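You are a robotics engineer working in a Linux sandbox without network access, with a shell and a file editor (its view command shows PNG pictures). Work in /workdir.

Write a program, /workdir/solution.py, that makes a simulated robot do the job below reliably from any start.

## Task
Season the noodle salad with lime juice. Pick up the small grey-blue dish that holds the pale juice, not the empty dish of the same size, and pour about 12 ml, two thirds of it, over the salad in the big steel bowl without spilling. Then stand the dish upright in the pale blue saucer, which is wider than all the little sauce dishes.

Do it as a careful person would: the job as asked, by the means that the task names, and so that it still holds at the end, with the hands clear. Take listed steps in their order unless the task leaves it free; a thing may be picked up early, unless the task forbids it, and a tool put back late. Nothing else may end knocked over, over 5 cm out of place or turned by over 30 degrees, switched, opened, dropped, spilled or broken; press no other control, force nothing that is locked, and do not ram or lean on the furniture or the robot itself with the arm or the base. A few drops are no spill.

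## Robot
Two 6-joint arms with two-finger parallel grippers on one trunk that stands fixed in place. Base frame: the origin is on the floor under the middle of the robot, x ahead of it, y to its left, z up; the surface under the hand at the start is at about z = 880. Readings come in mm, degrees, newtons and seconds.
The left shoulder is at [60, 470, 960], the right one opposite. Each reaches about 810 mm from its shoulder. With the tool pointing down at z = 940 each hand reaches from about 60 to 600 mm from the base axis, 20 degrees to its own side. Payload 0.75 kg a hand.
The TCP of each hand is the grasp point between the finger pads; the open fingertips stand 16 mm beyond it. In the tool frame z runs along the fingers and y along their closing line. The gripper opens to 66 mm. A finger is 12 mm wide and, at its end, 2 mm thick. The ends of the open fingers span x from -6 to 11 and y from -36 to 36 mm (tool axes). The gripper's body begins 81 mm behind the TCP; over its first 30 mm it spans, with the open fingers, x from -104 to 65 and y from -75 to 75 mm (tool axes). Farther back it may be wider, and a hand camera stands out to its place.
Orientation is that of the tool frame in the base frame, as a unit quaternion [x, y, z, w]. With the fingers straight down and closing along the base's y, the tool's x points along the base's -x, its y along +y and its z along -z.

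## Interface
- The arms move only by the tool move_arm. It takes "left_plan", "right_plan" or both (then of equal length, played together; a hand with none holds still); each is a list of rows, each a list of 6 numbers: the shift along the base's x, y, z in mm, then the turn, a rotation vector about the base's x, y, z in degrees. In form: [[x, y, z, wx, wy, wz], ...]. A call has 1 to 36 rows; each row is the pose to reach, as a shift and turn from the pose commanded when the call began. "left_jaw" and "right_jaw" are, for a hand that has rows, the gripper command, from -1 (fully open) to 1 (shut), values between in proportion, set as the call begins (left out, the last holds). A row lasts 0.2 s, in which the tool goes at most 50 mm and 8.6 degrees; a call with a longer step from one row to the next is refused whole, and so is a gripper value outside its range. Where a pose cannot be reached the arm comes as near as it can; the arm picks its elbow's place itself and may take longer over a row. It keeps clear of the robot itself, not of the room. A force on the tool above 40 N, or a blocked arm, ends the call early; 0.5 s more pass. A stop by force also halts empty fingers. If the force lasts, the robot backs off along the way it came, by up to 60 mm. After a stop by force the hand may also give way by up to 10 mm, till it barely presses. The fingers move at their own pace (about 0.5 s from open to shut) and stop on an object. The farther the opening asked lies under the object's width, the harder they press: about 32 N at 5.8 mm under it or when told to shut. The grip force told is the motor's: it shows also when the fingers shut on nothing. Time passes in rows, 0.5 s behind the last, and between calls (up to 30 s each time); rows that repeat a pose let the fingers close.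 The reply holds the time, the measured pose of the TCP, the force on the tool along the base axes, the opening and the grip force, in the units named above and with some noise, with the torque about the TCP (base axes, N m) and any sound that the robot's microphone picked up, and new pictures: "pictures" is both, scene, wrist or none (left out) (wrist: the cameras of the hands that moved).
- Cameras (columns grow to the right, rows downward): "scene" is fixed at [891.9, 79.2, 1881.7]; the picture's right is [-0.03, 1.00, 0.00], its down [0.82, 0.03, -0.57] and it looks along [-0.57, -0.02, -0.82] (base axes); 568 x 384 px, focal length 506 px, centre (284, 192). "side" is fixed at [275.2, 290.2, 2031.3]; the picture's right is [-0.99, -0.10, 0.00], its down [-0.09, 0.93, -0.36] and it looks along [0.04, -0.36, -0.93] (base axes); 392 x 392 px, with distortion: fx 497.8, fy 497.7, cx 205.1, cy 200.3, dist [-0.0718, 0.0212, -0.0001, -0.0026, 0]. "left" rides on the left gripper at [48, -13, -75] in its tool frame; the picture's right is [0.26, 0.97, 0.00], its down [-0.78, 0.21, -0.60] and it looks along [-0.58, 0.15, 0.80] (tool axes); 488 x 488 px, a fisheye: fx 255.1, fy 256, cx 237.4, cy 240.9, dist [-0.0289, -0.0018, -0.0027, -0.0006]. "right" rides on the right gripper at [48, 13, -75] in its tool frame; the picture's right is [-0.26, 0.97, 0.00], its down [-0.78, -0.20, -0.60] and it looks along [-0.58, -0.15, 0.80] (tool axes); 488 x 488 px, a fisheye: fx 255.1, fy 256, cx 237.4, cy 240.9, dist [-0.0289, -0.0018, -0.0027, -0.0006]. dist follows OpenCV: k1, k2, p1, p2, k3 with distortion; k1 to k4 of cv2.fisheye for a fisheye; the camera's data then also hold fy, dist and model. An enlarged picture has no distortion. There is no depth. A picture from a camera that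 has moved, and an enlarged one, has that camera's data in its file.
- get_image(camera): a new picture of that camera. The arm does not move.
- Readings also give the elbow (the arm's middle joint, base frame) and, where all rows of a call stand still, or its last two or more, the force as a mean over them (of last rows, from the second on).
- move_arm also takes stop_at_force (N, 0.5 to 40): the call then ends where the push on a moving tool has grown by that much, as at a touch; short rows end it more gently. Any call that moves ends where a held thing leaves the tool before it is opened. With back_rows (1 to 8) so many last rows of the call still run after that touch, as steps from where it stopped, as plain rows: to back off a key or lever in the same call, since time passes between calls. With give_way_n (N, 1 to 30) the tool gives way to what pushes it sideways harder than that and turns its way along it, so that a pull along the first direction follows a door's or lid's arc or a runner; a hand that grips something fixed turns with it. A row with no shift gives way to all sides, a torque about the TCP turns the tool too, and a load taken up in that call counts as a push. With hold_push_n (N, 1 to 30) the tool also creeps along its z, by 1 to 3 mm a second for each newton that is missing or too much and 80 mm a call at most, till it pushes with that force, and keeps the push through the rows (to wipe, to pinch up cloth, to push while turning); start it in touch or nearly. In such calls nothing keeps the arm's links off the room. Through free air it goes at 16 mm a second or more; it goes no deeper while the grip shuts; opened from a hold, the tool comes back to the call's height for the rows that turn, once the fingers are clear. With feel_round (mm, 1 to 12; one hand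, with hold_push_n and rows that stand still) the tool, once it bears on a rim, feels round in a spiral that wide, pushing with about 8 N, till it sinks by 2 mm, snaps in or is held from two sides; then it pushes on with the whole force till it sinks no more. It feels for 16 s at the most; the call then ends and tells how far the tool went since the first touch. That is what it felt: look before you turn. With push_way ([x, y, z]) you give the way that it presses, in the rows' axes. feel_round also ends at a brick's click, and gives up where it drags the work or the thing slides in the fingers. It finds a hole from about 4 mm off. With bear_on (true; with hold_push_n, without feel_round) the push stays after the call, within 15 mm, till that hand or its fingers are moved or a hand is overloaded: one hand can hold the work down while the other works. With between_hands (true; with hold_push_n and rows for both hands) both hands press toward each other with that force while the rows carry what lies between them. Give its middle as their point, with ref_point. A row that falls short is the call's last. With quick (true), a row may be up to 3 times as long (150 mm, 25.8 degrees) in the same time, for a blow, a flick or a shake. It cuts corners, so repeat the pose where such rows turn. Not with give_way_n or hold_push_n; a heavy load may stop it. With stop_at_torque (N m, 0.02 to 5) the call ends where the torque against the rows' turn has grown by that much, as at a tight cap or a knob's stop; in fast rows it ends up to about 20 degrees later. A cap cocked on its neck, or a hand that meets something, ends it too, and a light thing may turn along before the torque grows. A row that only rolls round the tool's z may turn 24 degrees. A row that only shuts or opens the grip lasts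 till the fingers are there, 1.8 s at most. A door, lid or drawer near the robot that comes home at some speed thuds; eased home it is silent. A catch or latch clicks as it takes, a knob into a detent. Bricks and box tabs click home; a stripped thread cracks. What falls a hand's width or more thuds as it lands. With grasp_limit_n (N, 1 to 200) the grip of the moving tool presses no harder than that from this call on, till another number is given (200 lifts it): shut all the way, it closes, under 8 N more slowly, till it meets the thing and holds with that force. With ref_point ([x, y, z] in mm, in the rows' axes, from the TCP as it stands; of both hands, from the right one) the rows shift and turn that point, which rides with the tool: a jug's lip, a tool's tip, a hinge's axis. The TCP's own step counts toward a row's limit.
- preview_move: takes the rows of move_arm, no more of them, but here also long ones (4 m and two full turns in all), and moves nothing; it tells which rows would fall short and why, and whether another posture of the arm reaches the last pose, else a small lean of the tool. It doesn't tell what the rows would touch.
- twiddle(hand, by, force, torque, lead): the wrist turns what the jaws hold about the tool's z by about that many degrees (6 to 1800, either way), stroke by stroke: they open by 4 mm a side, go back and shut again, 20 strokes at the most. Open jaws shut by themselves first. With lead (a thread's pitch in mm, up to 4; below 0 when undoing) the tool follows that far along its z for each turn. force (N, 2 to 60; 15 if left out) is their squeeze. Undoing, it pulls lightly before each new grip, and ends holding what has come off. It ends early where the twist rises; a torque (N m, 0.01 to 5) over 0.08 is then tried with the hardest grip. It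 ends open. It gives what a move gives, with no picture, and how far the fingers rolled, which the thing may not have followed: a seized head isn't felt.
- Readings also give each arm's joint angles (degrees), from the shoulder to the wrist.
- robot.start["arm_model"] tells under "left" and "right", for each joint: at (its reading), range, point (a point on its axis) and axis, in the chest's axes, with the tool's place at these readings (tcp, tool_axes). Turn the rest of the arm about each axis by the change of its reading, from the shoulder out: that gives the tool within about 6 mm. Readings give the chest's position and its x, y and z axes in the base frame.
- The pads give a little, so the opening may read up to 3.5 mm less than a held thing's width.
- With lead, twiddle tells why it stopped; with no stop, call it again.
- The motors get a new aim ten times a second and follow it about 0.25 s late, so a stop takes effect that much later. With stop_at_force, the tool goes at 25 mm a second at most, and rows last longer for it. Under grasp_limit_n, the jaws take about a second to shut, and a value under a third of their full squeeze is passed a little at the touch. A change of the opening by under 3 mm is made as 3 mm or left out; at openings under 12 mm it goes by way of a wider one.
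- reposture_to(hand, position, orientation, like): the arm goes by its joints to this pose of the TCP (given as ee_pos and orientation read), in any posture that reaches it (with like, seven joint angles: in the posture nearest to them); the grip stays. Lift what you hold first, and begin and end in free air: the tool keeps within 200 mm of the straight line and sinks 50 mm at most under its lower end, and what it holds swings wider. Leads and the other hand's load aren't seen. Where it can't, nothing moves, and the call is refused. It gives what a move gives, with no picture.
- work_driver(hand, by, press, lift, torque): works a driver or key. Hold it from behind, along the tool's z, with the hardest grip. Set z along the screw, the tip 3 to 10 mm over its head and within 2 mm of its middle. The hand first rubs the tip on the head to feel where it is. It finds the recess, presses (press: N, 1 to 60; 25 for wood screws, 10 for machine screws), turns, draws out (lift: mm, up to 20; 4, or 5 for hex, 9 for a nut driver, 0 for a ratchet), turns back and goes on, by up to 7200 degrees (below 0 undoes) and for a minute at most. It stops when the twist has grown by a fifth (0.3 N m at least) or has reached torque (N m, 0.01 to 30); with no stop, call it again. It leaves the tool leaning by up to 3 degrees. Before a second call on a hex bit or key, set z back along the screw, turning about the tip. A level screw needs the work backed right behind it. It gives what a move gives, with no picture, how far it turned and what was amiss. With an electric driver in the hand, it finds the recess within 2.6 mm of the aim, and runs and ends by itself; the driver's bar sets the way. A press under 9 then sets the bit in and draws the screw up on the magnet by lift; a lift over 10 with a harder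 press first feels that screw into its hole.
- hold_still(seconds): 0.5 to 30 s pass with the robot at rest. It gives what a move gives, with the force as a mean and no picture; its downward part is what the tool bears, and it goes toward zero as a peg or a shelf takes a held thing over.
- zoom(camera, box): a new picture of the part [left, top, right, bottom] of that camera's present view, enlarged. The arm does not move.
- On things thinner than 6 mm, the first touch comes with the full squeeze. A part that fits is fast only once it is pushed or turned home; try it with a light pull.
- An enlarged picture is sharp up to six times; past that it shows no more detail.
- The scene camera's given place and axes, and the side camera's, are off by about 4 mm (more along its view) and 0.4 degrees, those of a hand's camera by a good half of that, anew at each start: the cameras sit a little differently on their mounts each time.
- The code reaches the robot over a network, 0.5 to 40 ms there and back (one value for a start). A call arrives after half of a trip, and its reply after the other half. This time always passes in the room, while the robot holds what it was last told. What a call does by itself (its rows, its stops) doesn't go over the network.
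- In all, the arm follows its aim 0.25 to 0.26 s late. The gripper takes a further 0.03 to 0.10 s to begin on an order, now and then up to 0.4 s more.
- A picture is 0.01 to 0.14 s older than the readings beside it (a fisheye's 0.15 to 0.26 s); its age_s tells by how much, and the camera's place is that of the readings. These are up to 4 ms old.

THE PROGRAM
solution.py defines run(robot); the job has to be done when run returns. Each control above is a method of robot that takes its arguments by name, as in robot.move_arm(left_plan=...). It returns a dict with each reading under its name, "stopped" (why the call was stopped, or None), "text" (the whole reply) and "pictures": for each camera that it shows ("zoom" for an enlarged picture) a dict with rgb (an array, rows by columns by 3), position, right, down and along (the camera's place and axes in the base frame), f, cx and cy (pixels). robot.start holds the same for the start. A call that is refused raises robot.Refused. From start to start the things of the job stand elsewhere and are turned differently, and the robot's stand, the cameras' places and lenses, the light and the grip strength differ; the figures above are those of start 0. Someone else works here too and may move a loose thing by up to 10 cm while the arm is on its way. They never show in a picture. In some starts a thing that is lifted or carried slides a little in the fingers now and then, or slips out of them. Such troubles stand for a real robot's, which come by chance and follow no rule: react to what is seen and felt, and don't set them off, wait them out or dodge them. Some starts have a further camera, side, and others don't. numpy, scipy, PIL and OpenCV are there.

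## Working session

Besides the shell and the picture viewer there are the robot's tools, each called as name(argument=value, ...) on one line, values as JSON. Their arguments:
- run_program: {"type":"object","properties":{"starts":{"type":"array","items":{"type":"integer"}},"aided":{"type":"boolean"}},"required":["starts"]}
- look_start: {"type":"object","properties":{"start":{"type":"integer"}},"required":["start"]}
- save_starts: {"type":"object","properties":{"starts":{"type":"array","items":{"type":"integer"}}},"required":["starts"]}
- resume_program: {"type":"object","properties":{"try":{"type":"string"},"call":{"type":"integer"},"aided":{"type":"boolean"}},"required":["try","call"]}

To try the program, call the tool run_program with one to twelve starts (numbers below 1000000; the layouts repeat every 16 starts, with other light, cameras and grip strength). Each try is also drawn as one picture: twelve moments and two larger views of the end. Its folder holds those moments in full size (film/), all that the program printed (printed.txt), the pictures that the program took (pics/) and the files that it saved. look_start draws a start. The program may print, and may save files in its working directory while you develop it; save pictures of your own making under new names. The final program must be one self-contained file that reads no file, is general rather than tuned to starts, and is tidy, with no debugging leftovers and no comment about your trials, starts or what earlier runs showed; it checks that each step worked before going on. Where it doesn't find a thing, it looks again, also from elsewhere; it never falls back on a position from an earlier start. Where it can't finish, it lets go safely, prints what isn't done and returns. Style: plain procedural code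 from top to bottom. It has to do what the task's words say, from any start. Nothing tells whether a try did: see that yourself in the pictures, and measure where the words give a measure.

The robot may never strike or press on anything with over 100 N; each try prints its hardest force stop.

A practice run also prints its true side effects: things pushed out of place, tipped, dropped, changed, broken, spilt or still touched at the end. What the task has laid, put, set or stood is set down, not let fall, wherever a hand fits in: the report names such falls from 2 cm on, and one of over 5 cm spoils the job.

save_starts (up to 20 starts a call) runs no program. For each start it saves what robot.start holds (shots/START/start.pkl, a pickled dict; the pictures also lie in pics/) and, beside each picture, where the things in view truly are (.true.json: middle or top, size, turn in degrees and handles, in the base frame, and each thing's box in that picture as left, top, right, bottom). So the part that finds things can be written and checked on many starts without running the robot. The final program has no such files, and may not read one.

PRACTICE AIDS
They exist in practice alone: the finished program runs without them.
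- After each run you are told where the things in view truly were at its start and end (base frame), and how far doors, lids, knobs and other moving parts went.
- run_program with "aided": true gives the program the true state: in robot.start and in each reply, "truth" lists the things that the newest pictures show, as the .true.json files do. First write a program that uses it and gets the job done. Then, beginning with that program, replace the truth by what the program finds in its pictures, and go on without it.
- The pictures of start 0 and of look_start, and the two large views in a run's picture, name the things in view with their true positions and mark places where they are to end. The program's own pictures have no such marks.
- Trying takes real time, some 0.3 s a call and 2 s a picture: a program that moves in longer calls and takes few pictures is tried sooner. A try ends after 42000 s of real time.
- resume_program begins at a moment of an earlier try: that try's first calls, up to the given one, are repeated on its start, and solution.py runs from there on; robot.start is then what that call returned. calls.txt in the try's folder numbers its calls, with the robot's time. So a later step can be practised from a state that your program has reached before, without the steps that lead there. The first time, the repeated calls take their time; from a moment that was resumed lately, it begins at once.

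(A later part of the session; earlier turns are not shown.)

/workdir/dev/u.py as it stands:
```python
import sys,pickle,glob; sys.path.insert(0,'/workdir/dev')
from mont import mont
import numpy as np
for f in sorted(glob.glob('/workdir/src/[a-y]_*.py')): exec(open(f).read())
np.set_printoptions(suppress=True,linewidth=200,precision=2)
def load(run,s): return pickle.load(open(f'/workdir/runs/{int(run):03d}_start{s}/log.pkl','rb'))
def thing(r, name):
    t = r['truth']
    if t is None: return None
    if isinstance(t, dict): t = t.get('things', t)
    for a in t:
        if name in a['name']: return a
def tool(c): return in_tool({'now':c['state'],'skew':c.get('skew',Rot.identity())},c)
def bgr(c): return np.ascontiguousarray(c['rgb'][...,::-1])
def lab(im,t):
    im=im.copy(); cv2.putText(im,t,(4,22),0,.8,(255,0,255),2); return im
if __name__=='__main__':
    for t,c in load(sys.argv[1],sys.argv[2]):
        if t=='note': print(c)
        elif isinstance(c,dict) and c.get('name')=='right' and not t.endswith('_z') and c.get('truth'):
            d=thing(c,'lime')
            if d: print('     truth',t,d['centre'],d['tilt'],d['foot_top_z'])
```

run_program(starts=[151,152,153,154,155,156,157,158,159,160,161,162])

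```text
start 151: the program ran to its end; ended at 160 s after 133 calls; force stops 0; side effects: none; picture: runs/025_start151/film.png
truly, at the start (base frame, mm): grey-blue dish of lime juice middle [300.0, -156.0, 893.0], turned 78.0 degrees; big steel salad bowl middle [360.0, 70.0, 929.0], turned -90.0 degrees; saucer top [555.0, -219.0, 884.0], turned -90.0 degrees; slice of tomato middle [307.0, -8.0, 926.0], turned -90.0 degrees; crumb of minced pork middle [372.0, -12.0, 914.0], turned -87.0 degrees; crumb of minced pork middle [361.0, -7.0, 911.0], turned -86.0 degrees; crumb of minced pork middle [352.0, -4.0, 910.0], turned -90.0 degrees; strip of chilli middle [369.0, -9.0, 909.0], turned -73.0 degrees; slice of tomato middle [313.0, 18.0, 914.0], turned -92.0 degrees; strip of chilli middle [285.0, 24.0, 918.0], turned -78.0 degrees; pinch of chopped herbs middle [328.0, 7.0, 903.0], turned -90.0 degrees; crumb of minced pork middle [382.0, 7.0, 911.0], turned -90.0 degrees; pinch of chopped herbs middle [366.0, 4.0, 903.0], turned -90.0 degrees; slice of tomato middle [335.0, 29.0, 917.0], turned -91.0 degrees; pinch of chopped herbs middle [304.0, 26.0, 903.0], turned -90.0 degrees; strip of chilli middle [370.0, 36.0, 913.0], turned -83.0 degrees
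truly, at the end (base frame, mm): grey-blue dish of lime juice middle [555.0, -220.0, 898.0], turned 33.0 degrees; big steel salad bowl middle [360.0, 70.0, 929.0], turned -90.0 degrees; saucer top [554.0, -221.0, 884.0], turned -91.0 degrees; pale blue saucer middle [554.0, -221.0, 891.0], turned -91.0 degrees; strip of chilli middle [683.0, -218.0, 896.0], turned -88.0 degrees; half onion middle [634.0, -115.0, 895.0], turned -90.0 degrees; lilac dish of chilli strips middle [684.0, -228.0, 890.0], turned -90.0 degrees; strip of chilli middle [690.0, -221.0, 895.0], turned -89.0 degrees; strip of chilli middle [707.0, -233.0, 901.0], turned -90.0 degrees; strip of chilli middle [707.0, -237.0, 899.0], turned -91.0 degrees; crumb of minced pork middle [375.0, -12.0, 914.0], turned -80.0 degrees; half onion middle [626.0, -24.0, 895.0], turned -90.0 degrees; strip of chilli middle [376.0, -8.0, 910.0], turned -69.0 degrees; crumb of minced pork middle [389.0, 5.0, 912.0], turned -76.0 degrees; crumb of minced pork middle [362.0, -5.0, 910.0], turned -92.0 degrees; red cutting mat middle [630.0, -14.0, 881.0], turned -92.0 degrees
Poured about 57% of the juice over the salad.
The dish stands in the saucer.

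start 152: the program ran to its end; ended at 187 s after 162 calls; force stops 0; side effects: chilli strip was pushed out of place; pork was pushed out of place; tomato slice was pushed out of place; tomato slice was pushed out of place; chilli strip was pushed out of place; herbs was pushed out of place; picture: runs/025_start152/film.png
truly, at the start (base frame, mm): grey-blue dish of lime juice middle [394.0, -148.0, 893.0], turned 19.0 degrees; big steel salad bowl middle [360.0, 70.0, 929.0], turned -90.0 degrees; saucer top [555.0, -219.0, 884.0], turned -90.0 degrees; slice of tomato middle [307.0, -8.0, 926.0], turned -90.0 degrees; crumb of minced pork middle [372.0, -12.0, 914.0], turned -87.0 degrees; crumb of minced pork middle [361.0, -7.0, 911.0], turned -86.0 degrees; strip of chilli middle [369.0, -9.0, 909.0], turned -73.0 degrees; slice of tomato middle [313.0, 18.0, 914.0], turned -92.0 degrees; strip of chilli middle [285.0, 24.0, 918.0], turned -78.0 degrees; pinch of chopped herbs middle [328.0, 7.0, 903.0], turned -90.0 degrees; pinch of chopped herbs middle [366.0, 4.0, 903.0], turned -90.0 degrees; slice of tomato middle [335.0, 29.0, 917.0], turned -91.0 degrees; pinch of chopped herbs middle [304.0, 26.0, 903.0], turned -90.0 degrees; pinch of chopped herbs middle [345.0, 30.0, 903.0], turned -91.0 degrees; crumb of minced pork middle [289.0, 47.0, 910.0], turned -89.0 degrees; strip of chilli middle [370.0, 36.0, 913.0], turned -83.0 degrees
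truly, at the end (base frame, mm): grey-blue dish of lime juice middle [556.0, -219.0, 898.0], turned -53.0 degrees; big steel salad bowl middle [360.0, 70.0, 929.0], turned -90.0 degrees; saucer top [555.0, -219.0, 884.0], turned -90.0 degrees; pale blue saucer middle [555.0, -219.0, 891.0], turned -90.0 degrees; strip of chilli middle [683.0, -218.0, 896.0], turned -88.0 degrees; lilac dish of chilli strips middle [684.0, -227.0, 890.0], turned -90.0 degrees; half onion middle [634.0, -115.0, 895.0], turned -90.0 degrees; strip of chilli middle [690.0, -220.0, 895.0], turned -89.0 degrees; strip of chilli middle [707.0, -233.0, 901.0], turned -90.0 degrees; strip of chilli middle [707.0, -237.0, 899.0], turned -91.0 degrees; strip of chilli middle [347.0, -22.0, 924.0], turned 70.0 degrees; pinch of chopped herbs middle [362.0, -10.0, 914.0], turned 118.0 degrees; half onion middle [626.0, -24.0, 895.0], turned -90.0 degrees; pinch of chopped herbs middle [404.0, 12.0, 903.0], turned -89.0 degrees; crumb of minced pork middle [335.0, -10.0, 911.0], turned -128.0 degrees; red cutting mat middle [630.0, -14.0, 881.0], turned -92.0 degrees
Poured about 63% of the juice over the salad.
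The dish stands in the saucer.

start 153: the program ran to its end; ended at 121 s after 99 calls; force stops 0; side effects: none; picture: runs/025_start153/film.png
truly, at the start (base frame, mm): grey-blue dish of lime juice middle [422.0, -161.0, 893.0], turned 101.0 degrees; big steel salad bowl middle [360.0, 120.0, 929.0], turned -90.0 degrees; saucer top [555.0, -169.0, 884.0], turned -90.0 degrees; slice of tomato middle [307.0, 42.0, 926.0], turned -90.0 degrees; crumb of minced pork middle [372.0, 38.0, 914.0], turned -87.0 degrees; crumb of minced pork middle [361.0, 43.0, 911.0], turned -86.0 degrees; strip of chilli middle [369.0, 41.0, 909.0], turned -73.0 degrees; crumb of minced pork middle [352.0, 46.0, 910.0], turned -90.0 degrees; slice of tomato middle [313.0, 68.0, 914.0], turned -92.0 degrees; strip of chilli middle [285.0, 74.0, 918.0], turned -78.0 degrees; pinch of chopped herbs middle [328.0, 57.0, 903.0], turned -90.0 degrees; slice of tomato middle [357.0, 192.0, 915.0], turned -88.0 degrees; slice of tomato middle [350.0, 184.0, 919.0], turned -88.0 degrees; pinch of chopped herbs middle [366.0, 54.0, 903.0], turned -90.0 degrees; strip of chilli middle [391.0, 188.0, 917.0], turned -85.0 degrees; slice of tomato middle [335.0, 79.0, 917.0], turned -91.0 degrees
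truly, at the end (base frame, mm): grey-blue dish of lime juice middle [554.0, -169.0, 898.0], turned 28.0 degrees; big steel salad bowl middle [360.0, 120.0, 929.0], turned -90.0 degrees; saucer top [554.0, -170.0, 884.0], turned -90.0 degrees; pale blue saucer middle [554.0, -170.0, 891.0], turned -90.0 degrees; strip of chilli middle [683.0, -168.0, 896.0], turned -88.0 degrees; lilac dish of chilli strips middle [684.0, -177.0, 890.0], turned -90.0 degrees; half onion middle [634.0, -65.0, 895.0], turned -90.0 degrees; strip of chilli middle [690.0, -170.0, 895.0], turned -89.0 degrees; strip of chilli middle [707.0, -183.0, 901.0], turned -90.0 degrees; strip of chilli middle [707.0, -187.0, 899.0], turned -91.0 degrees; half onion middle [626.0, 26.0, 895.0], turned -90.0 degrees; crumb of minced pork middle [376.0, 41.0, 910.0], turned -109.0 degrees; top drawer middle [439.0, -65.0, 764.0], slid to 0.0 (shut 0.0, open 475.0); strip of chilli middle [366.0, 44.0, 909.0], turned 92.0 degrees; red cutting mat middle [630.0, 36.0, 881.0], turned -92.0 degrees; strip of chilli middle [429.0, 75.0, 911.0], turned -112.0 degrees
truly, parts that move: top drawer slides from 0 (shut) to 475 (open) mm: 0 at the start, 0 to 0 on the way, 0 at the end
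Poured about 67% of the juice over the salad.
The dish stands in the saucer.

start 154: the program ran to its end; ended at 109 s after 94 calls; force stops 0; side effects: none; picture: runs/025_start154/film.png
truly, at the start (base frame, mm): grey-blue dish of lime juice middle [286.0, -82.0, 893.0], turned 154.0 degrees; big steel salad bowl middle [360.0, 120.0, 929.0], turned -90.0 degrees; saucer top [555.0, -169.0, 884.0], turned -90.0 degrees; slice of tomato middle [285.0, 124.0, 921.0], turned -80.0 degrees; slice of tomato middle [307.0, 42.0, 926.0], turned -90.0 degrees; strip of chilli middle [285.0, 74.0, 918.0], turned -78.0 degrees; slice of tomato middle [294.0, 125.0, 916.0], turned -90.0 degrees; slice of tomato middle [329.0, 148.0, 919.0], turned -89.0 degrees; slice of tomato middle [335.0, 79.0, 917.0], turned -91.0 degrees; slice of tomato middle [313.0, 68.0, 914.0], turned -92.0 degrees; pinch of chopped herbs middle [283.0, 110.0, 917.0], turned -88.0 degrees; slice of tomato middle [315.0, 119.0, 910.0], turned -90.0 degrees; slice of tomato middle [361.0, 136.0, 918.0], turned -89.0 degrees; pinch of chopped herbs middle [293.0, 156.0, 915.0], turned -91.0 degrees; slice of tomato middle [326.0, 157.0, 911.0], turned -89.0 degrees; pinch of chopped herbs middle [304.0, 76.0, 903.0], turned -90.0 degrees
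truly, at the end (base frame, mm): grey-blue dish of lime juice middle [553.0, -171.0, 898.0], turned 118.0 degrees; big steel salad bowl middle [360.0, 120.0, 929.0], turned -90.0 degrees; saucer top [553.0, -171.0, 884.0], turned -91.0 degrees; pale blue saucer middle [553.0, -171.0, 891.0], turned -91.0 degrees; strip of chilli middle [683.0, -168.0, 896.0], turned -88.0 degrees; half onion middle [634.0, -65.0, 895.0], turned -90.0 degrees; lilac dish of chilli strips middle [684.0, -177.0, 890.0], turned -90.0 degrees; strip of chilli middle [690.0, -170.0, 895.0], turned -89.0 degrees; strip of chilli middle [707.0, -183.0, 901.0], turned -90.0 degrees; strip of chilli middle [707.0, -187.0, 899.0], turned -91.0 degrees; slice of tomato middle [296.0, 105.0, 918.0], turned -67.0 degrees; slice of tomato middle [287.0, 131.0, 916.0], turned -97.0 degrees; slice of tomato middle [298.0, 126.0, 911.0], turned -100.0 degrees; slice of tomato middle [330.0, 151.0, 919.0], turned -94.0 degrees; pinch of chopped herbs middle [282.0, 114.0, 917.0], turned -93.0 degrees; slice of tomato middle [319.0, 77.0, 912.0], turned -96.0 degrees
Poured about 58% of the juice over the salad.
The dish stands in the saucer.

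start 155: the program ran to its end; ended at 123 s after 97 calls; force stops 0; side effects: none; picture: runs/025_start155/film.png
truly, at the start (base frame, mm): grey-blue dish of lime juice middle [482.0, -290.0, 893.0], turned 88.0 degrees; big steel salad bowl middle [410.0, 20.0, 929.0], turned -90.0 degrees; saucer top [605.0, -269.0, 884.0], turned -90.0 degrees; slice of tomato middle [357.0, -58.0, 926.0], turned -90.0 degrees; crumb of minced pork middle [422.0, -62.0, 914.0], turned -87.0 degrees; strip of chilli middle [419.0, -59.0, 909.0], turned -73.0 degrees; strip of chilli middle [335.0, -26.0, 918.0], turned -78.0 degrees; slice of tomato middle [363.0, -32.0, 914.0], turned -92.0 degrees; pinch of chopped herbs middle [378.0, -43.0, 903.0], turned -90.0 degrees; slice of tomato middle [385.0, -21.0, 917.0], turned -91.0 degrees; pinch of chopped herbs middle [416.0, -46.0, 903.0], turned -90.0 degrees; pinch of chopped herbs middle [354.0, -24.0, 903.0], turned -90.0 degrees; pinch of chopped herbs middle [395.0, -20.0, 903.0], turned -91.0 degrees; strip of chilli middle [420.0, -14.0, 913.0], turned -83.0 degrees; pinch of chopped herbs middle [452.0, -38.0, 903.0], turned -90.0 degrees; strip of chilli middle [441.0, -6.0, 922.0], turned -90.0 degrees
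truly, at the end (base frame, mm): grey-blue dish of lime juice middle [607.0, -272.0, 898.0], turned 7.0 degrees; big steel salad bowl middle [410.0, 20.0, 929.0], turned -90.0 degrees; saucer top [604.0, -272.0, 884.0], turned -89.0 degrees; pale blue saucer middle [604.0, -272.0, 891.0], turned -89.0 degrees; half onion middle [684.0, -165.0, 895.0], turned -90.0 degrees; strip of chilli middle [733.0, -268.0, 896.0], turned -88.0 degrees; lilac dish of chilli strips middle [734.0, -278.0, 890.0], turned -90.0 degrees; strip of chilli middle [740.0, -271.0, 895.0], turned -89.0 degrees; strip of chilli middle [757.0, -283.0, 901.0], turned -90.0 degrees; strip of chilli middle [757.0, -287.0, 899.0], turned -91.0 degrees; crumb of minced pork middle [425.0, -61.0, 911.0], turned -89.0 degrees; half onion middle [676.0, -74.0, 895.0], turned -90.0 degrees; strip of chilli middle [423.0, -55.0, 912.0], turned -60.0 degrees; slice of tomato middle [416.0, -47.0, 914.0], turned 136.0 degrees; strip of chilli middle [448.0, -37.0, 909.0], turned -31.0 degrees; red cutting mat middle [680.0, -64.0, 881.0], turned -92.0 degrees
Poured about 61% of the juice over the salad.
The dish stands in the saucer.

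start 156: the program ran to its end; ended at 114 s after 95 calls; force stops 0; side effects: none; picture: runs/025_start156/film.png
truly, at the start (base frame, mm): grey-blue dish of lime juice middle [464.0, -142.0, 893.0], turned 178.0 degrees; big steel salad bowl middle [410.0, 70.0, 929.0], turned -90.0 degrees; saucer top [605.0, -219.0, 884.0], turned -90.0 degrees; slice of tomato middle [357.0, -8.0, 926.0], turned -90.0 degrees; strip of chilli middle [335.0, 24.0, 918.0], turned -78.0 degrees; slice of tomato middle [363.0, 18.0, 914.0], turned -92.0 degrees; crumb of minced pork middle [411.0, -7.0, 911.0], turned -86.0 degrees; crumb of minced pork middle [422.0, -12.0, 914.0], turned -87.0 degrees; strip of chilli middle [419.0, -9.0, 909.0], turned -73.0 degrees; pinch of chopped herbs middle [378.0, 7.0, 903.0], turned -90.0 degrees; slice of tomato middle [385.0, 29.0, 917.0], turned -91.0 degrees; pinch of chopped herbs middle [354.0, 26.0, 903.0], turned -90.0 degrees; pinch of chopped herbs middle [416.0, 4.0, 903.0], turned -90.0 degrees; pinch of chopped herbs middle [395.0, 30.0, 903.0], turned -91.0 degrees; slice of tomato middle [335.0, 74.0, 921.0], turned -80.0 degrees; strip of chilli middle [420.0, 36.0, 913.0], turned -83.0 degrees
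truly, at the end (base frame, mm): grey-blue dish of lime juice middle [605.0, -219.0, 898.0], turned 104.0 degrees; big steel salad bowl middle [410.0, 70.0, 929.0], turned -90.0 degrees; saucer top [605.0, -220.0, 884.0], turned -90.0 degrees; pale blue saucer middle [605.0, -220.0, 891.0], turned -90.0 degrees; strip of chilli middle [733.0, -218.0, 896.0], turned -88.0 degrees; half onion middle [684.0, -115.0, 895.0], turned -90.0 degrees; lilac dish of chilli strips middle [734.0, -227.0, 890.0], turned -90.0 degrees; strip of chilli middle [740.0, -220.0, 895.0], turned -89.0 degrees; strip of chilli middle [757.0, -233.0, 901.0], turned -90.0 degrees; strip of chilli middle [757.0, -237.0, 899.0], turned -91.0 degrees; crumb of minced pork middle [423.0, -12.0, 913.0], turned -87.0 degrees; strip of chilli middle [421.0, -9.0, 911.0], turned -64.0 degrees; half onion middle [676.0, -24.0, 895.0], turned -90.0 degrees; crumb of minced pork middle [412.0, -7.0, 910.0], turned -112.0 degrees; pinch of chopped herbs middle [455.0, 11.0, 904.0], turned -91.0 degrees; red cutting mat middle [680.0, -14.0, 881.0], turned -92.0 degrees
Poured about 69% of the juice over the salad.
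The dish stands in the saucer.

start 157: the program ran to its end; ended at 112 s after 92 calls; force stops 0; side effects: herbs was pushed out of place; chilli strip was pushed out of place; herbs was pushed out of place; herbs was pushed out of place; herbs was pushed out of place; tomato slice was pushed out of place; picture: runs/025_start157/film.png
truly, at the start (base frame, mm): grey-blue dish of lime juice middle [432.0, -116.0, 893.0], turned 44.0 degrees; big steel salad bowl middle [360.0, 120.0, 929.0], turned -90.0 degrees; saucer top [555.0, -169.0, 884.0], turned -90.0 degrees; slice of tomato middle [307.0, 42.0, 926.0], turned -90.0 degrees; strip of chilli middle [285.0, 74.0, 918.0], turned -78.0 degrees; slice of tomato middle [313.0, 68.0, 914.0], turned -92.0 degrees; strip of chilli middle [369.0, 41.0, 909.0], turned -73.0 degrees; pinch of chopped herbs middle [328.0, 57.0, 903.0], turned -90.0 degrees; slice of tomato middle [335.0, 79.0, 917.0], turned -91.0 degrees; pinch of chopped herbs middle [366.0, 54.0, 903.0], turned -90.0 degrees; pinch of chopped herbs middle [304.0, 76.0, 903.0], turned -90.0 degrees; pinch of chopped herbs middle [345.0, 80.0, 903.0], turned -91.0 degrees; strip of chilli middle [370.0, 86.0, 913.0], turned -83.0 degrees; slice of tomato middle [285.0, 124.0, 921.0], turned -80.0 degrees; pinch of chopped herbs middle [283.0, 110.0, 917.0], turned -88.0 degrees; pinch of chopped herbs middle [402.0, 62.0, 903.0], turned -90.0 degrees
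truly, at the end (base frame, mm): grey-blue dish of lime juice middle [553.0, -170.0, 898.0], turned -38.0 degrees; big steel salad bowl middle [360.0, 120.0, 929.0], turned -90.0 degrees; saucer top [553.0, -171.0, 884.0], turned -92.0 degrees; pale blue saucer middle [553.0, -171.0, 891.0], turned -92.0 degrees; strip of chilli middle [683.0, -168.0, 896.0], turned -88.0 degrees; lilac dish of chilli strips middle [684.0, -178.0, 890.0], turned -90.0 degrees; strip of chilli middle [690.0, -171.0, 895.0], turned -89.0 degrees; half onion middle [634.0, -65.0, 895.0], turned -90.0 degrees; strip of chilli middle [707.0, -183.0, 901.0], turned -90.0 degrees; strip of chilli middle [707.0, -187.0, 899.0], turned -91.0 degrees; half onion middle [626.0, 26.0, 895.0], turned -90.0 degrees; pinch of chopped herbs middle [406.0, 53.0, 916.0], turned 43.0 degrees; pinch of chopped herbs middle [368.0, 40.0, 914.0], turned 126.0 degrees; strip of chilli middle [350.0, 35.0, 914.0], turned -152.0 degrees; red cutting mat middle [630.0, 36.0, 881.0], turned -92.0 degrees; pinch of chopped herbs middle [393.0, 68.0, 911.0], turned -154.0 degrees
Poured about 61% of the juice over the salad.
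The dish stands in the saucer.

start 158: the program ran to its end; ended at 118 s after 95 calls; force stops 0; side effects: none; picture: runs/025_start158/film.png
truly, at the start (base frame, mm): grey-blue dish of lime juice middle [405.0, -246.0, 893.0], turned -94.0 degrees; big steel salad bowl middle [410.0, 70.0, 929.0], turned -90.0 degrees; saucer top [605.0, -219.0, 884.0], turned -90.0 degrees; slice of tomato middle [357.0, -8.0, 926.0], turned -90.0 degrees; crumb of minced pork middle [422.0, -12.0, 914.0], turned -87.0 degrees; strip of chilli middle [419.0, -9.0, 909.0], turned -73.0 degrees; slice of tomato middle [407.0, 142.0, 915.0], turned -88.0 degrees; slice of tomato middle [400.0, 134.0, 919.0], turned -88.0 degrees; slice of tomato middle [363.0, 18.0, 914.0], turned -92.0 degrees; strip of chilli middle [335.0, 24.0, 918.0], turned -78.0 degrees; pinch of chopped herbs middle [378.0, 7.0, 903.0], turned -90.0 degrees; pinch of chopped herbs middle [364.0, 127.0, 910.0], turned -89.0 degrees; strip of chilli middle [441.0, 138.0, 917.0], turned -85.0 degrees; pinch of chopped herbs middle [416.0, 4.0, 903.0], turned -90.0 degrees; strip of chilli middle [397.0, 119.0, 916.0], turned -74.0 degrees; slice of tomato middle [385.0, 29.0, 917.0], turned -91.0 degrees
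truly, at the end (base frame, mm): grey-blue dish of lime juice middle [605.0, -220.0, 898.0], turned -156.0 degrees; big steel salad bowl middle [410.0, 70.0, 929.0], turned -90.0 degrees; saucer top [603.0, -221.0, 884.0], turned -90.0 degrees; pale blue saucer middle [603.0, -221.0, 891.0], turned -90.0 degrees; strip of chilli middle [733.0, -218.0, 896.0], turned -88.0 degrees; half onion middle [684.0, -115.0, 895.0], turned -90.0 degrees; lilac dish of chilli strips middle [734.0, -227.0, 890.0], turned -90.0 degrees; strip of chilli middle [740.0, -220.0, 895.0], turned -89.0 degrees; strip of chilli middle [757.0, -233.0, 901.0], turned -90.0 degrees; strip of chilli middle [757.0, -237.0, 899.0], turned -91.0 degrees; crumb of minced pork middle [431.0, -14.0, 915.0], turned -1.0 degrees; strip of chilli middle [434.0, -6.0, 912.0], turned -60.0 degrees; half onion middle [676.0, -24.0, 895.0], turned -90.0 degrees; top drawer middle [489.0, -115.0, 764.0], slid to 0.0 (shut 0.0, open 475.0); pinch of chopped herbs middle [454.0, 10.0, 904.0], turned -92.0 degrees; red cutting mat middle [680.0, -14.0, 881.0], turned -92.0 degrees
truly, parts that move: top drawer slides from 0 (shut) to 475 (open) mm: 0 at the start, 0 to 0 on the way, 0 at the end
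Poured about 63% of the juice over the salad.
The dish stands in the saucer.

start 159: the program ran to its end; ended at 111 s after 94 calls; force stops 0; side effects: none; picture: runs/025_start159/film.png
truly, at the start (base frame, mm): grey-blue dish of lime juice middle [327.0, -129.0, 893.0], turned 133.0 degrees; big steel salad bowl middle [410.0, 70.0, 929.0], turned -90.0 degrees; saucer top [605.0, -219.0, 884.0], turned -90.0 degrees; slice of tomato middle [357.0, -8.0, 926.0], turned -90.0 degrees; strip of chilli middle [335.0, 24.0, 918.0], turned -78.0 degrees; crumb of minced pork middle [422.0, -12.0, 914.0], turned -87.0 degrees; slice of tomato middle [363.0, 18.0, 914.0], turned -92.0 degrees; strip of chilli middle [419.0, -9.0, 909.0], turned -73.0 degrees; pinch of chopped herbs middle [378.0, 7.0, 903.0], turned -90.0 degrees; slice of tomato middle [385.0, 29.0, 917.0], turned -91.0 degrees; pinch of chopped herbs middle [416.0, 4.0, 903.0], turned -90.0 degrees; pinch of chopped herbs middle [354.0, 26.0, 903.0], turned -90.0 degrees; pinch of chopped herbs middle [395.0, 30.0, 903.0], turned -91.0 degrees; strip of chilli middle [420.0, 36.0, 913.0], turned -83.0 degrees; slice of tomato middle [335.0, 74.0, 921.0], turned -80.0 degrees; pinch of chopped herbs middle [333.0, 60.0, 917.0], turned -88.0 degrees
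truly, at the end (base frame, mm): grey-blue dish of lime juice middle [604.0, -220.0, 898.0], turned 84.0 degrees; big steel salad bowl middle [410.0, 70.0, 929.0], turned -90.0 degrees; saucer top [602.0, -221.0, 884.0], turned -90.0 degrees; pale blue saucer middle [602.0, -221.0, 891.0], turned -90.0 degrees; half onion middle [684.0, -115.0, 895.0], turned -90.0 degrees; strip of chilli middle [733.0, -218.0, 896.0], turned -88.0 degrees; lilac dish of chilli strips middle [734.0, -228.0, 890.0], turned -90.0 degrees; strip of chilli middle [740.0, -221.0, 895.0], turned -89.0 degrees; strip of chilli middle [757.0, -233.0, 901.0], turned -90.0 degrees; strip of chilli middle [757.0, -237.0, 899.0], turned -91.0 degrees; half onion middle [676.0, -24.0, 895.0], turned -90.0 degrees; strip of chilli middle [411.0, -10.0, 909.0], turned -79.0 degrees; crumb of minced pork middle [412.0, -5.0, 911.0], turned -74.0 degrees; pinch of chopped herbs middle [454.0, 10.0, 904.0], turned -91.0 degrees; red cutting mat middle [680.0, -14.0, 881.0], turned -92.0 degrees; pinch of chopped herbs middle [419.0, 4.0, 903.0], turned -89.0 degrees
Poured about 68% of the juice over the salad.
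The dish stands in the saucer.

start 160: the program ran to its end; ended at 110 s after 92 calls; force stops 0; side effects: none; picture: runs/025_start160/film.png
truly, at the start (base frame, mm): grey-blue dish of lime juice middle [340.0, -212.0, 893.0], turned 140.0 degrees; big steel salad bowl middle [360.0, 20.0, 929.0], turned -90.0 degrees; saucer top [555.0, -269.0, 884.0], turned -90.0 degrees; slice of tomato middle [307.0, -58.0, 926.0], turned -90.0 degrees; crumb of minced pork middle [372.0, -62.0, 914.0], turned -87.0 degrees; crumb of minced pork middle [361.0, -57.0, 911.0], turned -86.0 degrees; crumb of minced pork middle [352.0, -54.0, 910.0], turned -90.0 degrees; strip of chilli middle [285.0, -26.0, 918.0], turned -78.0 degrees; slice of tomato middle [313.0, -32.0, 914.0], turned -92.0 degrees; strip of chilli middle [369.0, -59.0, 909.0], turned -73.0 degrees; pinch of chopped herbs middle [328.0, -43.0, 903.0], turned -90.0 degrees; slice of tomato middle [335.0, -21.0, 917.0], turned -91.0 degrees; pinch of chopped herbs middle [366.0, -46.0, 903.0], turned -90.0 degrees; crumb of minced pork middle [382.0, -43.0, 911.0], turned -90.0 degrees; pinch of chopped herbs middle [304.0, -24.0, 903.0], turned -90.0 degrees; pinch of chopped herbs middle [345.0, -20.0, 903.0], turned -91.0 degrees
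truly, at the end (base frame, mm): grey-blue dish of lime juice middle [555.0, -268.0, 898.0], turned 77.0 degrees; big steel salad bowl middle [360.0, 20.0, 929.0], turned -90.0 degrees; saucer top [555.0, -269.0, 884.0], turned -90.0 degrees; pale blue saucer middle [555.0, -269.0, 891.0], turned -90.0 degrees; half onion middle [634.0, -165.0, 895.0], turned -90.0 degrees; strip of chilli middle [683.0, -268.0, 896.0], turned -88.0 degrees; lilac dish of chilli strips middle [684.0, -278.0, 890.0], turned -90.0 degrees; strip of chilli middle [690.0, -271.0, 895.0], turned -89.0 degrees; strip of chilli middle [707.0, -283.0, 901.0], turned -90.0 degrees; strip of chilli middle [707.0, -287.0, 899.0], turned -91.0 degrees; crumb of minced pork middle [369.0, -61.0, 912.0], turned -101.0 degrees; crumb of minced pork middle [357.0, -64.0, 913.0], turned -77.0 degrees; pinch of chopped herbs middle [398.0, -38.0, 916.0], turned -139.0 degrees; half onion middle [626.0, -74.0, 895.0], turned -90.0 degrees; strip of chilli middle [364.0, -54.0, 910.0], turned -73.0 degrees; pinch of chopped herbs middle [404.0, -39.0, 903.0], turned -90.0 degrees
truly, parts that move: top drawer slides from 0 (shut) to 475 (open) mm: 0 at the start, 0 to 0 on the way, 0 at the end
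Poured about 58% of the juice over the salad.
The dish stands in the saucer.

start 161: the program ran to its end; ended at 174 s after 141 calls; force stops 0; side effects: none; picture: runs/025_start161/film.png
truly, at the start (base frame, mm): grey-blue dish of lime juice middle [329.0, -220.0, 893.0], turned -17.0 degrees; big steel salad bowl middle [360.0, 170.0, 929.0], turned -90.0 degrees; saucer top [555.0, -119.0, 884.0], turned -90.0 degrees; slice of tomato middle [307.0, 92.0, 926.0], turned -90.0 degrees; slice of tomato middle [357.0, 242.0, 915.0], turned -88.0 degrees; slice of tomato middle [350.0, 234.0, 919.0], turned -88.0 degrees; crumb of minced pork middle [372.0, 88.0, 914.0], turned -87.0 degrees; strip of chilli middle [391.0, 238.0, 917.0], turned -85.0 degrees; crumb of minced pork middle [361.0, 93.0, 911.0], turned -86.0 degrees; crumb of minced pork middle [352.0, 96.0, 910.0], turned -90.0 degrees; strip of chilli middle [369.0, 91.0, 909.0], turned -73.0 degrees; slice of tomato middle [313.0, 118.0, 914.0], turned -92.0 degrees; strip of chilli middle [285.0, 124.0, 918.0], turned -78.0 degrees; pinch of chopped herbs middle [352.0, 237.0, 903.0], turned -90.0 degrees; strip of chilli middle [347.0, 219.0, 916.0], turned -74.0 degrees; strip of chilli middle [397.0, 233.0, 916.0], turned -82.0 degrees
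truly, at the end (base frame, mm): grey-blue dish of lime juice middle [553.0, -121.0, 898.0], turned -46.0 degrees; big steel salad bowl middle [360.0, 170.0, 929.0], turned -90.0 degrees; saucer top [555.0, -119.0, 884.0], turned -90.0 degrees; pale blue saucer middle [555.0, -119.0, 891.0], turned -90.0 degrees; strip of chilli middle [683.0, -118.0, 896.0], turned -88.0 degrees; lilac dish of chilli strips middle [684.0, -128.0, 890.0], turned -90.0 degrees; strip of chilli middle [690.0, -121.0, 895.0], turned -89.0 degrees; half onion middle [634.0, -15.0, 895.0], turned -90.0 degrees; strip of chilli middle [707.0, -133.0, 901.0], turned -90.0 degrees; strip of chilli middle [707.0, -137.0, 899.0], turned -91.0 degrees; half onion middle [626.0, 76.0, 895.0], turned -90.0 degrees; crumb of minced pork middle [362.0, 88.0, 911.0], turned 41.0 degrees; strip of chilli middle [365.0, 98.0, 910.0], turned -76.0 degrees; crumb of minced pork middle [354.0, 91.0, 910.0], turned 107.0 degrees; red cutting mat middle [630.0, 86.0, 881.0], turned -92.0 degrees; pinch of chopped herbs middle [405.0, 111.0, 904.0], turned -89.0 degrees
Poured about 59% of the juice over the salad.
The dish stands in the saucer.

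start 162: the program ran to its end; ended at 110 s after 93 calls; force stops 0; side effects: none; picture: runs/025_start162/film.png
truly, at the start (base frame, mm): grey-blue dish of lime juice middle [396.0, -143.0, 893.0], turned -139.0 degrees; big steel salad bowl middle [410.0, 70.0, 929.0], turned -90.0 degrees; saucer top [605.0, -219.0, 884.0], turned -90.0 degrees; slice of tomato middle [357.0, -8.0, 926.0], turned -90.0 degrees; strip of chilli middle [335.0, 24.0, 918.0], turned -78.0 degrees; slice of tomato middle [363.0, 18.0, 914.0], turned -92.0 degrees; strip of chilli middle [419.0, -9.0, 909.0], turned -73.0 degrees; pinch of chopped herbs middle [378.0, 7.0, 903.0], turned -90.0 degrees; slice of tomato middle [385.0, 29.0, 917.0], turned -91.0 degrees; pinch of chopped herbs middle [416.0, 4.0, 903.0], turned -90.0 degrees; pinch of chopped herbs middle [354.0, 26.0, 903.0], turned -90.0 degrees; crumb of minced pork middle [339.0, 47.0, 910.0], turned -89.0 degrees; pinch of chopped herbs middle [395.0, 30.0, 903.0], turned -91.0 degrees; strip of chilli middle [420.0, 36.0, 913.0], turned -83.0 degrees; slice of tomato middle [335.0, 74.0, 921.0], turned -80.0 degrees; pinch of chopped herbs middle [333.0, 60.0, 917.0], turned -88.0 degrees
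truly, at the end (base frame, mm): grey-blue dish of lime juice middle [602.0, -220.0, 898.0], turned 155.0 degrees; big steel salad bowl middle [410.0, 70.0, 929.0], turned -90.0 degrees; saucer top [602.0, -222.0, 884.0], turned -91.0 degrees; pale blue saucer middle [602.0, -222.0, 891.0], turned -91.0 degrees; strip of chilli middle [733.0, -218.0, 896.0], turned -88.0 degrees; half onion middle [684.0, -115.0, 895.0], turned -90.0 degrees; lilac dish of chilli strips middle [734.0, -228.0, 890.0], turned -90.0 degrees; strip of chilli middle [740.0, -221.0, 895.0], turned -89.0 degrees; strip of chilli middle [757.0, -233.0, 901.0], turned -90.0 degrees; strip of chilli middle [757.0, -237.0, 899.0], turned -91.0 degrees; half onion middle [676.0, -24.0, 895.0], turned -90.0 degrees; strip of chilli middle [415.0, -12.0, 912.0], turned -9.0 degrees; pinch of chopped herbs middle [459.0, 8.0, 910.0], turned -107.0 degrees; red cutting mat middle [680.0, -14.0, 881.0], turned -92.0 degrees; pinch of chopped herbs middle [427.0, 7.0, 911.0], turned -97.0 degrees; strip of chilli middle [435.0, 21.0, 911.0], turned 135.0 degrees
Poured about 69% of the juice over the salad.
The dish stands in the saucer.
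```

```bash
cd /workdir; cd dev && cat t31.py && python3 t31.py 025; ls ../runs/025_start157 ../runs/025_start157/pics ../runs/025_start157/film
```

```text
from u import *
import json
def pic(f):
    c={k:(np.array(v) if isinstance(v,list) else v) for k,v in json.load(open(f[:-4]+'.json')).items()}
    c['rgb']=cv2.imread(f)[...,::-1].copy(); return c
def ends(run,s):
    F=sorted(glob.glob(f'/workdir/runs/{run:03d}_start{s}/pics/*_zoom.png')); return F[-2:]
def measure(c):
    h,w=c['rgb'].shape[:2]
    ray=unit(c['along']+c['right']*(w/2-c['cx'])/c['f']+c['down']*(h/2-c['cy'])/c['f'])
    mid=c['position']+ray*(900-c['position'][2])/ray[2]
    best=best_of(fit_rim(c,SAUCER,st,UP,(8,5,3,1.5,.8)) for st in spot(c,SAUCER,mid,25)[:2]+[mid,*mid+9*spokes(UP)[::20]])
    S,up,q=best; rest=S+REST*up
    C,n,k=best_of(fit_rim(c,DISH,st,up,(5,3,1.5,.8),shine=.4) for st in [rest,*rest+6*spokes(up)[::30]])
    return measure_juice(c,C,n,up),angle(n,up),np.linalg.norm(C-rest),k
if __name__=='__main__':
    run=int(sys.argv[1]); o=[]
    for d in sorted(glob.glob(f'/workdir/runs/{run:03d}_start*')):
        s=int(d.split('start')[1]); R=[measure(pic(f)) for f in ends(run,s)[1:]]
        print(s,' | '.join(f'left {r[0][0]:.1f} (k {r[0][1]:.3f}) poured {18*(1-r[0][0]/21.2):.1f} ml tilt {r[1]:.1f} off {r[2]:.1f} q {r[3]:.2f}' for r in R))
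        o.append(lab(cv2.imread(ends(run,s)[1]),str(s)))
    mont(o,'m.png',6,280)
151 left 7.2 (k 0.036) poured 11.9 ml tilt 2.0 off 1.5 q 0.95
152 left 7.9 (k 0.033) poured 11.3 ml tilt 1.7 off 0.6 q 0.75
153 left 6.3 (k 0.026) poured 12.7 ml tilt 2.3 off 1.3 q 0.99
154 left 7.3 (k 0.038) poured 11.8 ml tilt 1.8 off 0.9 q 0.93
155 left 7.2 (k 0.033) poured 11.9 ml tilt 2.1 off 4.1 q 0.84
156 left 6.5 (k 0.033) poured 12.5 ml tilt 1.8 off 1.2 q 0.91
157 left 7.4 (k 0.044) poured 11.7 ml tilt 1.6 off 1.3 q 0.71
158 left 7.0 (k 0.037) poured 12.0 ml tilt 1.7 off 1.8 q 0.80
159 left 6.4 (k 0.029) poured 12.6 ml tilt 2.0 off 2.6 q 0.86
160 left 8.1 (k 0.029) poured 11.1 ml tilt 1.7 off 0.9 q 0.78
161 left 7.8 (k 0.032) poured 11.4 ml tilt 1.5 off 2.3 q 0.83
162 left 0.1 (k 0.106) poured 17.9 ml tilt 2.3 off 1.8 q 0.73
../runs/025_start157:
calls.txt
film
film.png
pics
printed.txt
solution.py

../runs/025_start157/film:
00_0s.png
01_11s.png
02_19s.png
03_35s.png
04_41s.png
05_57s.png
06_66s.png
07_78s.png
08_87s.png
09_100s.png
10_105s.png
11_112s.png

../runs/025_start157/pics:
000_left.json
000_left.png
000_right.json
000_right.png
000_scene.json
000_scene.png
000_side.json
000_side.png
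002_right.json
002_right.png
006_right.json
006_right.png
007_zoom.json
007_zoom.png
009_right.json
009_right.png
010_zoom.json
010_zoom.png
012_right.json
012_right.png
013_zoom.json
013_zoom.png
017_right.json
017_right.png
018_zoom.json
018_zoom.png
024_right.json
024_right.png
025_zoom.json
025_zoom.png
028_right.json
028_right.png
029_zoom.json
029_zoom.png
031_right.json
031_right.png
032_zoom.json
032_zoom.png
035_right.json
035_right.png
036_right.json
036_right.png
037_zoom.json
037_zoom.png
040_right.json
040_right.png
041_zoom.json
041_zoom.png
043_right.json
043_right.png
044_zoom.json
044_zoom.png
047_right.json
047_right.png
048_zoom.json
048_zoom.png
051_right.json
051_right.png
052_zoom.json
052_zoom.png
054_right.json
054_right.png
055_zoom.json
055_zoom.png
058_right.json
058_right.png
059_zoom.json
059_zoom.png
062_right.json
062_right.png
063_zoom.json
063_zoom.png
066_right.json
066_right.png
067_zoom.json
067_zoom.png
070_right.json
070_right.png
071_zoom.json
071_zoom.png
073_right.json
073_right.png
074_zoom.json
074_zoom.png
077_right.json
077_right.png
078_zoom.json
078_zoom.png
079_right.json
079_right.png
080_zoom.json
080_zoom.png
082_right.json
082_right.png
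083_zoom.json
083_zoom.png
084_right.json
084_right.png
085_zoom.json
085_zoom.png
088_right.json
088_right.png
089_zoom.json
089_zoom.png
090_zoom.json
090_zoom.png
092_right.json
092_right.png
093_zoom.json
093_zoom.png
094_zoom.json
094_zoom.png
103_right.json
103_right.png
104_zoom.json
104_zoom.png
107_right.json
107_right.png
108_zoom.json
108_zoom.png
```

```bash
cd /workdir && cat runs/025_start157/calls.txt | cut -c1-170
```

```text
1 2.6 s move_arm
2 2.6 s get_image
3 3.6 s move_arm
4 6.2 s move_arm
5 6.2 s get_image
6 6.4 s zoom
7 9.0 s move_arm
8 9.0 s get_image
9 9.1 s zoom
10 11.1 s move_arm
11 11.2 s get_image
12 11.3 s zoom
13 13.1 s move_arm
14 15.8 s move_arm
15 15.8 s get_image
16 15.9 s zoom
17 19.2 s move_arm
18 20.4 s move_arm
19 21.5 s move_arm
20 22.6 s move_arm
21 22.6 s get_image
22 22.7 s zoom
23 25.4 s move_arm
24 25.4 s get_image
25 25.4 s zoom
26 29.7 s move_arm
27 29.7 s get_image
28 29.8 s zoom
29 34.9 s move_arm
30 34.9 s get_image
31 35.2 s get_image
32 35.2 s zoom
33 41.3 s move_arm
34 41.4 s get_image
35 41.4 s zoom
36 46.1 s move_arm
37 46.1 s get_image
38 46.2 s zoom
39 51.0 s move_arm
40 51.0 s get_image
41 51.0 s zoom
42 57.2 s move_arm
43 57.3 s get_image
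44 57.3 s zoom
45 61.9 s move_arm
46 62.0 s get_image
47 62.0 s zoom
48 66.4 s move_arm
49 66.4 s get_image
50 66.5 s zoom
51 72.3 s move_arm
52 72.3 s get_image
53 72.3 s zoom
54 75.3 s move_arm
55 76.5 s hold_still
56 76.5 s get_image
57 76.5 s zoom
58 78.0 s hold_still
59 78.0 s get_image
60 78.0 s zoom
61 79.4 s hold_still
62 79.4 s get_image
63 79.4 s zoom
64 87.2 s move_arm
65 87.2 s get_image
66 87.3 s zoom
67 87.4 s get_image
68 87.5 s zoom
69 90.3 s move_arm
70 90.3 s get_image
71 90.4 s zoom
72 90.6 s get_image
73 90.7 s zoom
74 94.1 s move_arm
75 94.1 s get_image
76 94.1 s zoom
77 94.3 s zoom
78 96.9 s move_arm
79 96.9 s get_image
80 97.0 s zoom
81 97.1 s zoom
82 99.5 s move_arm
83 101.0 s move_arm
84 102.6 s move_arm
85 104.9 s move_arm
86 107.6 s move_arm
87 109.8 s move_arm
88 109.8 s get_image
89 109.8 s zoom
90 112.0 s move_arm
91 112.1 s get_image
92 112.1 s zoom
```

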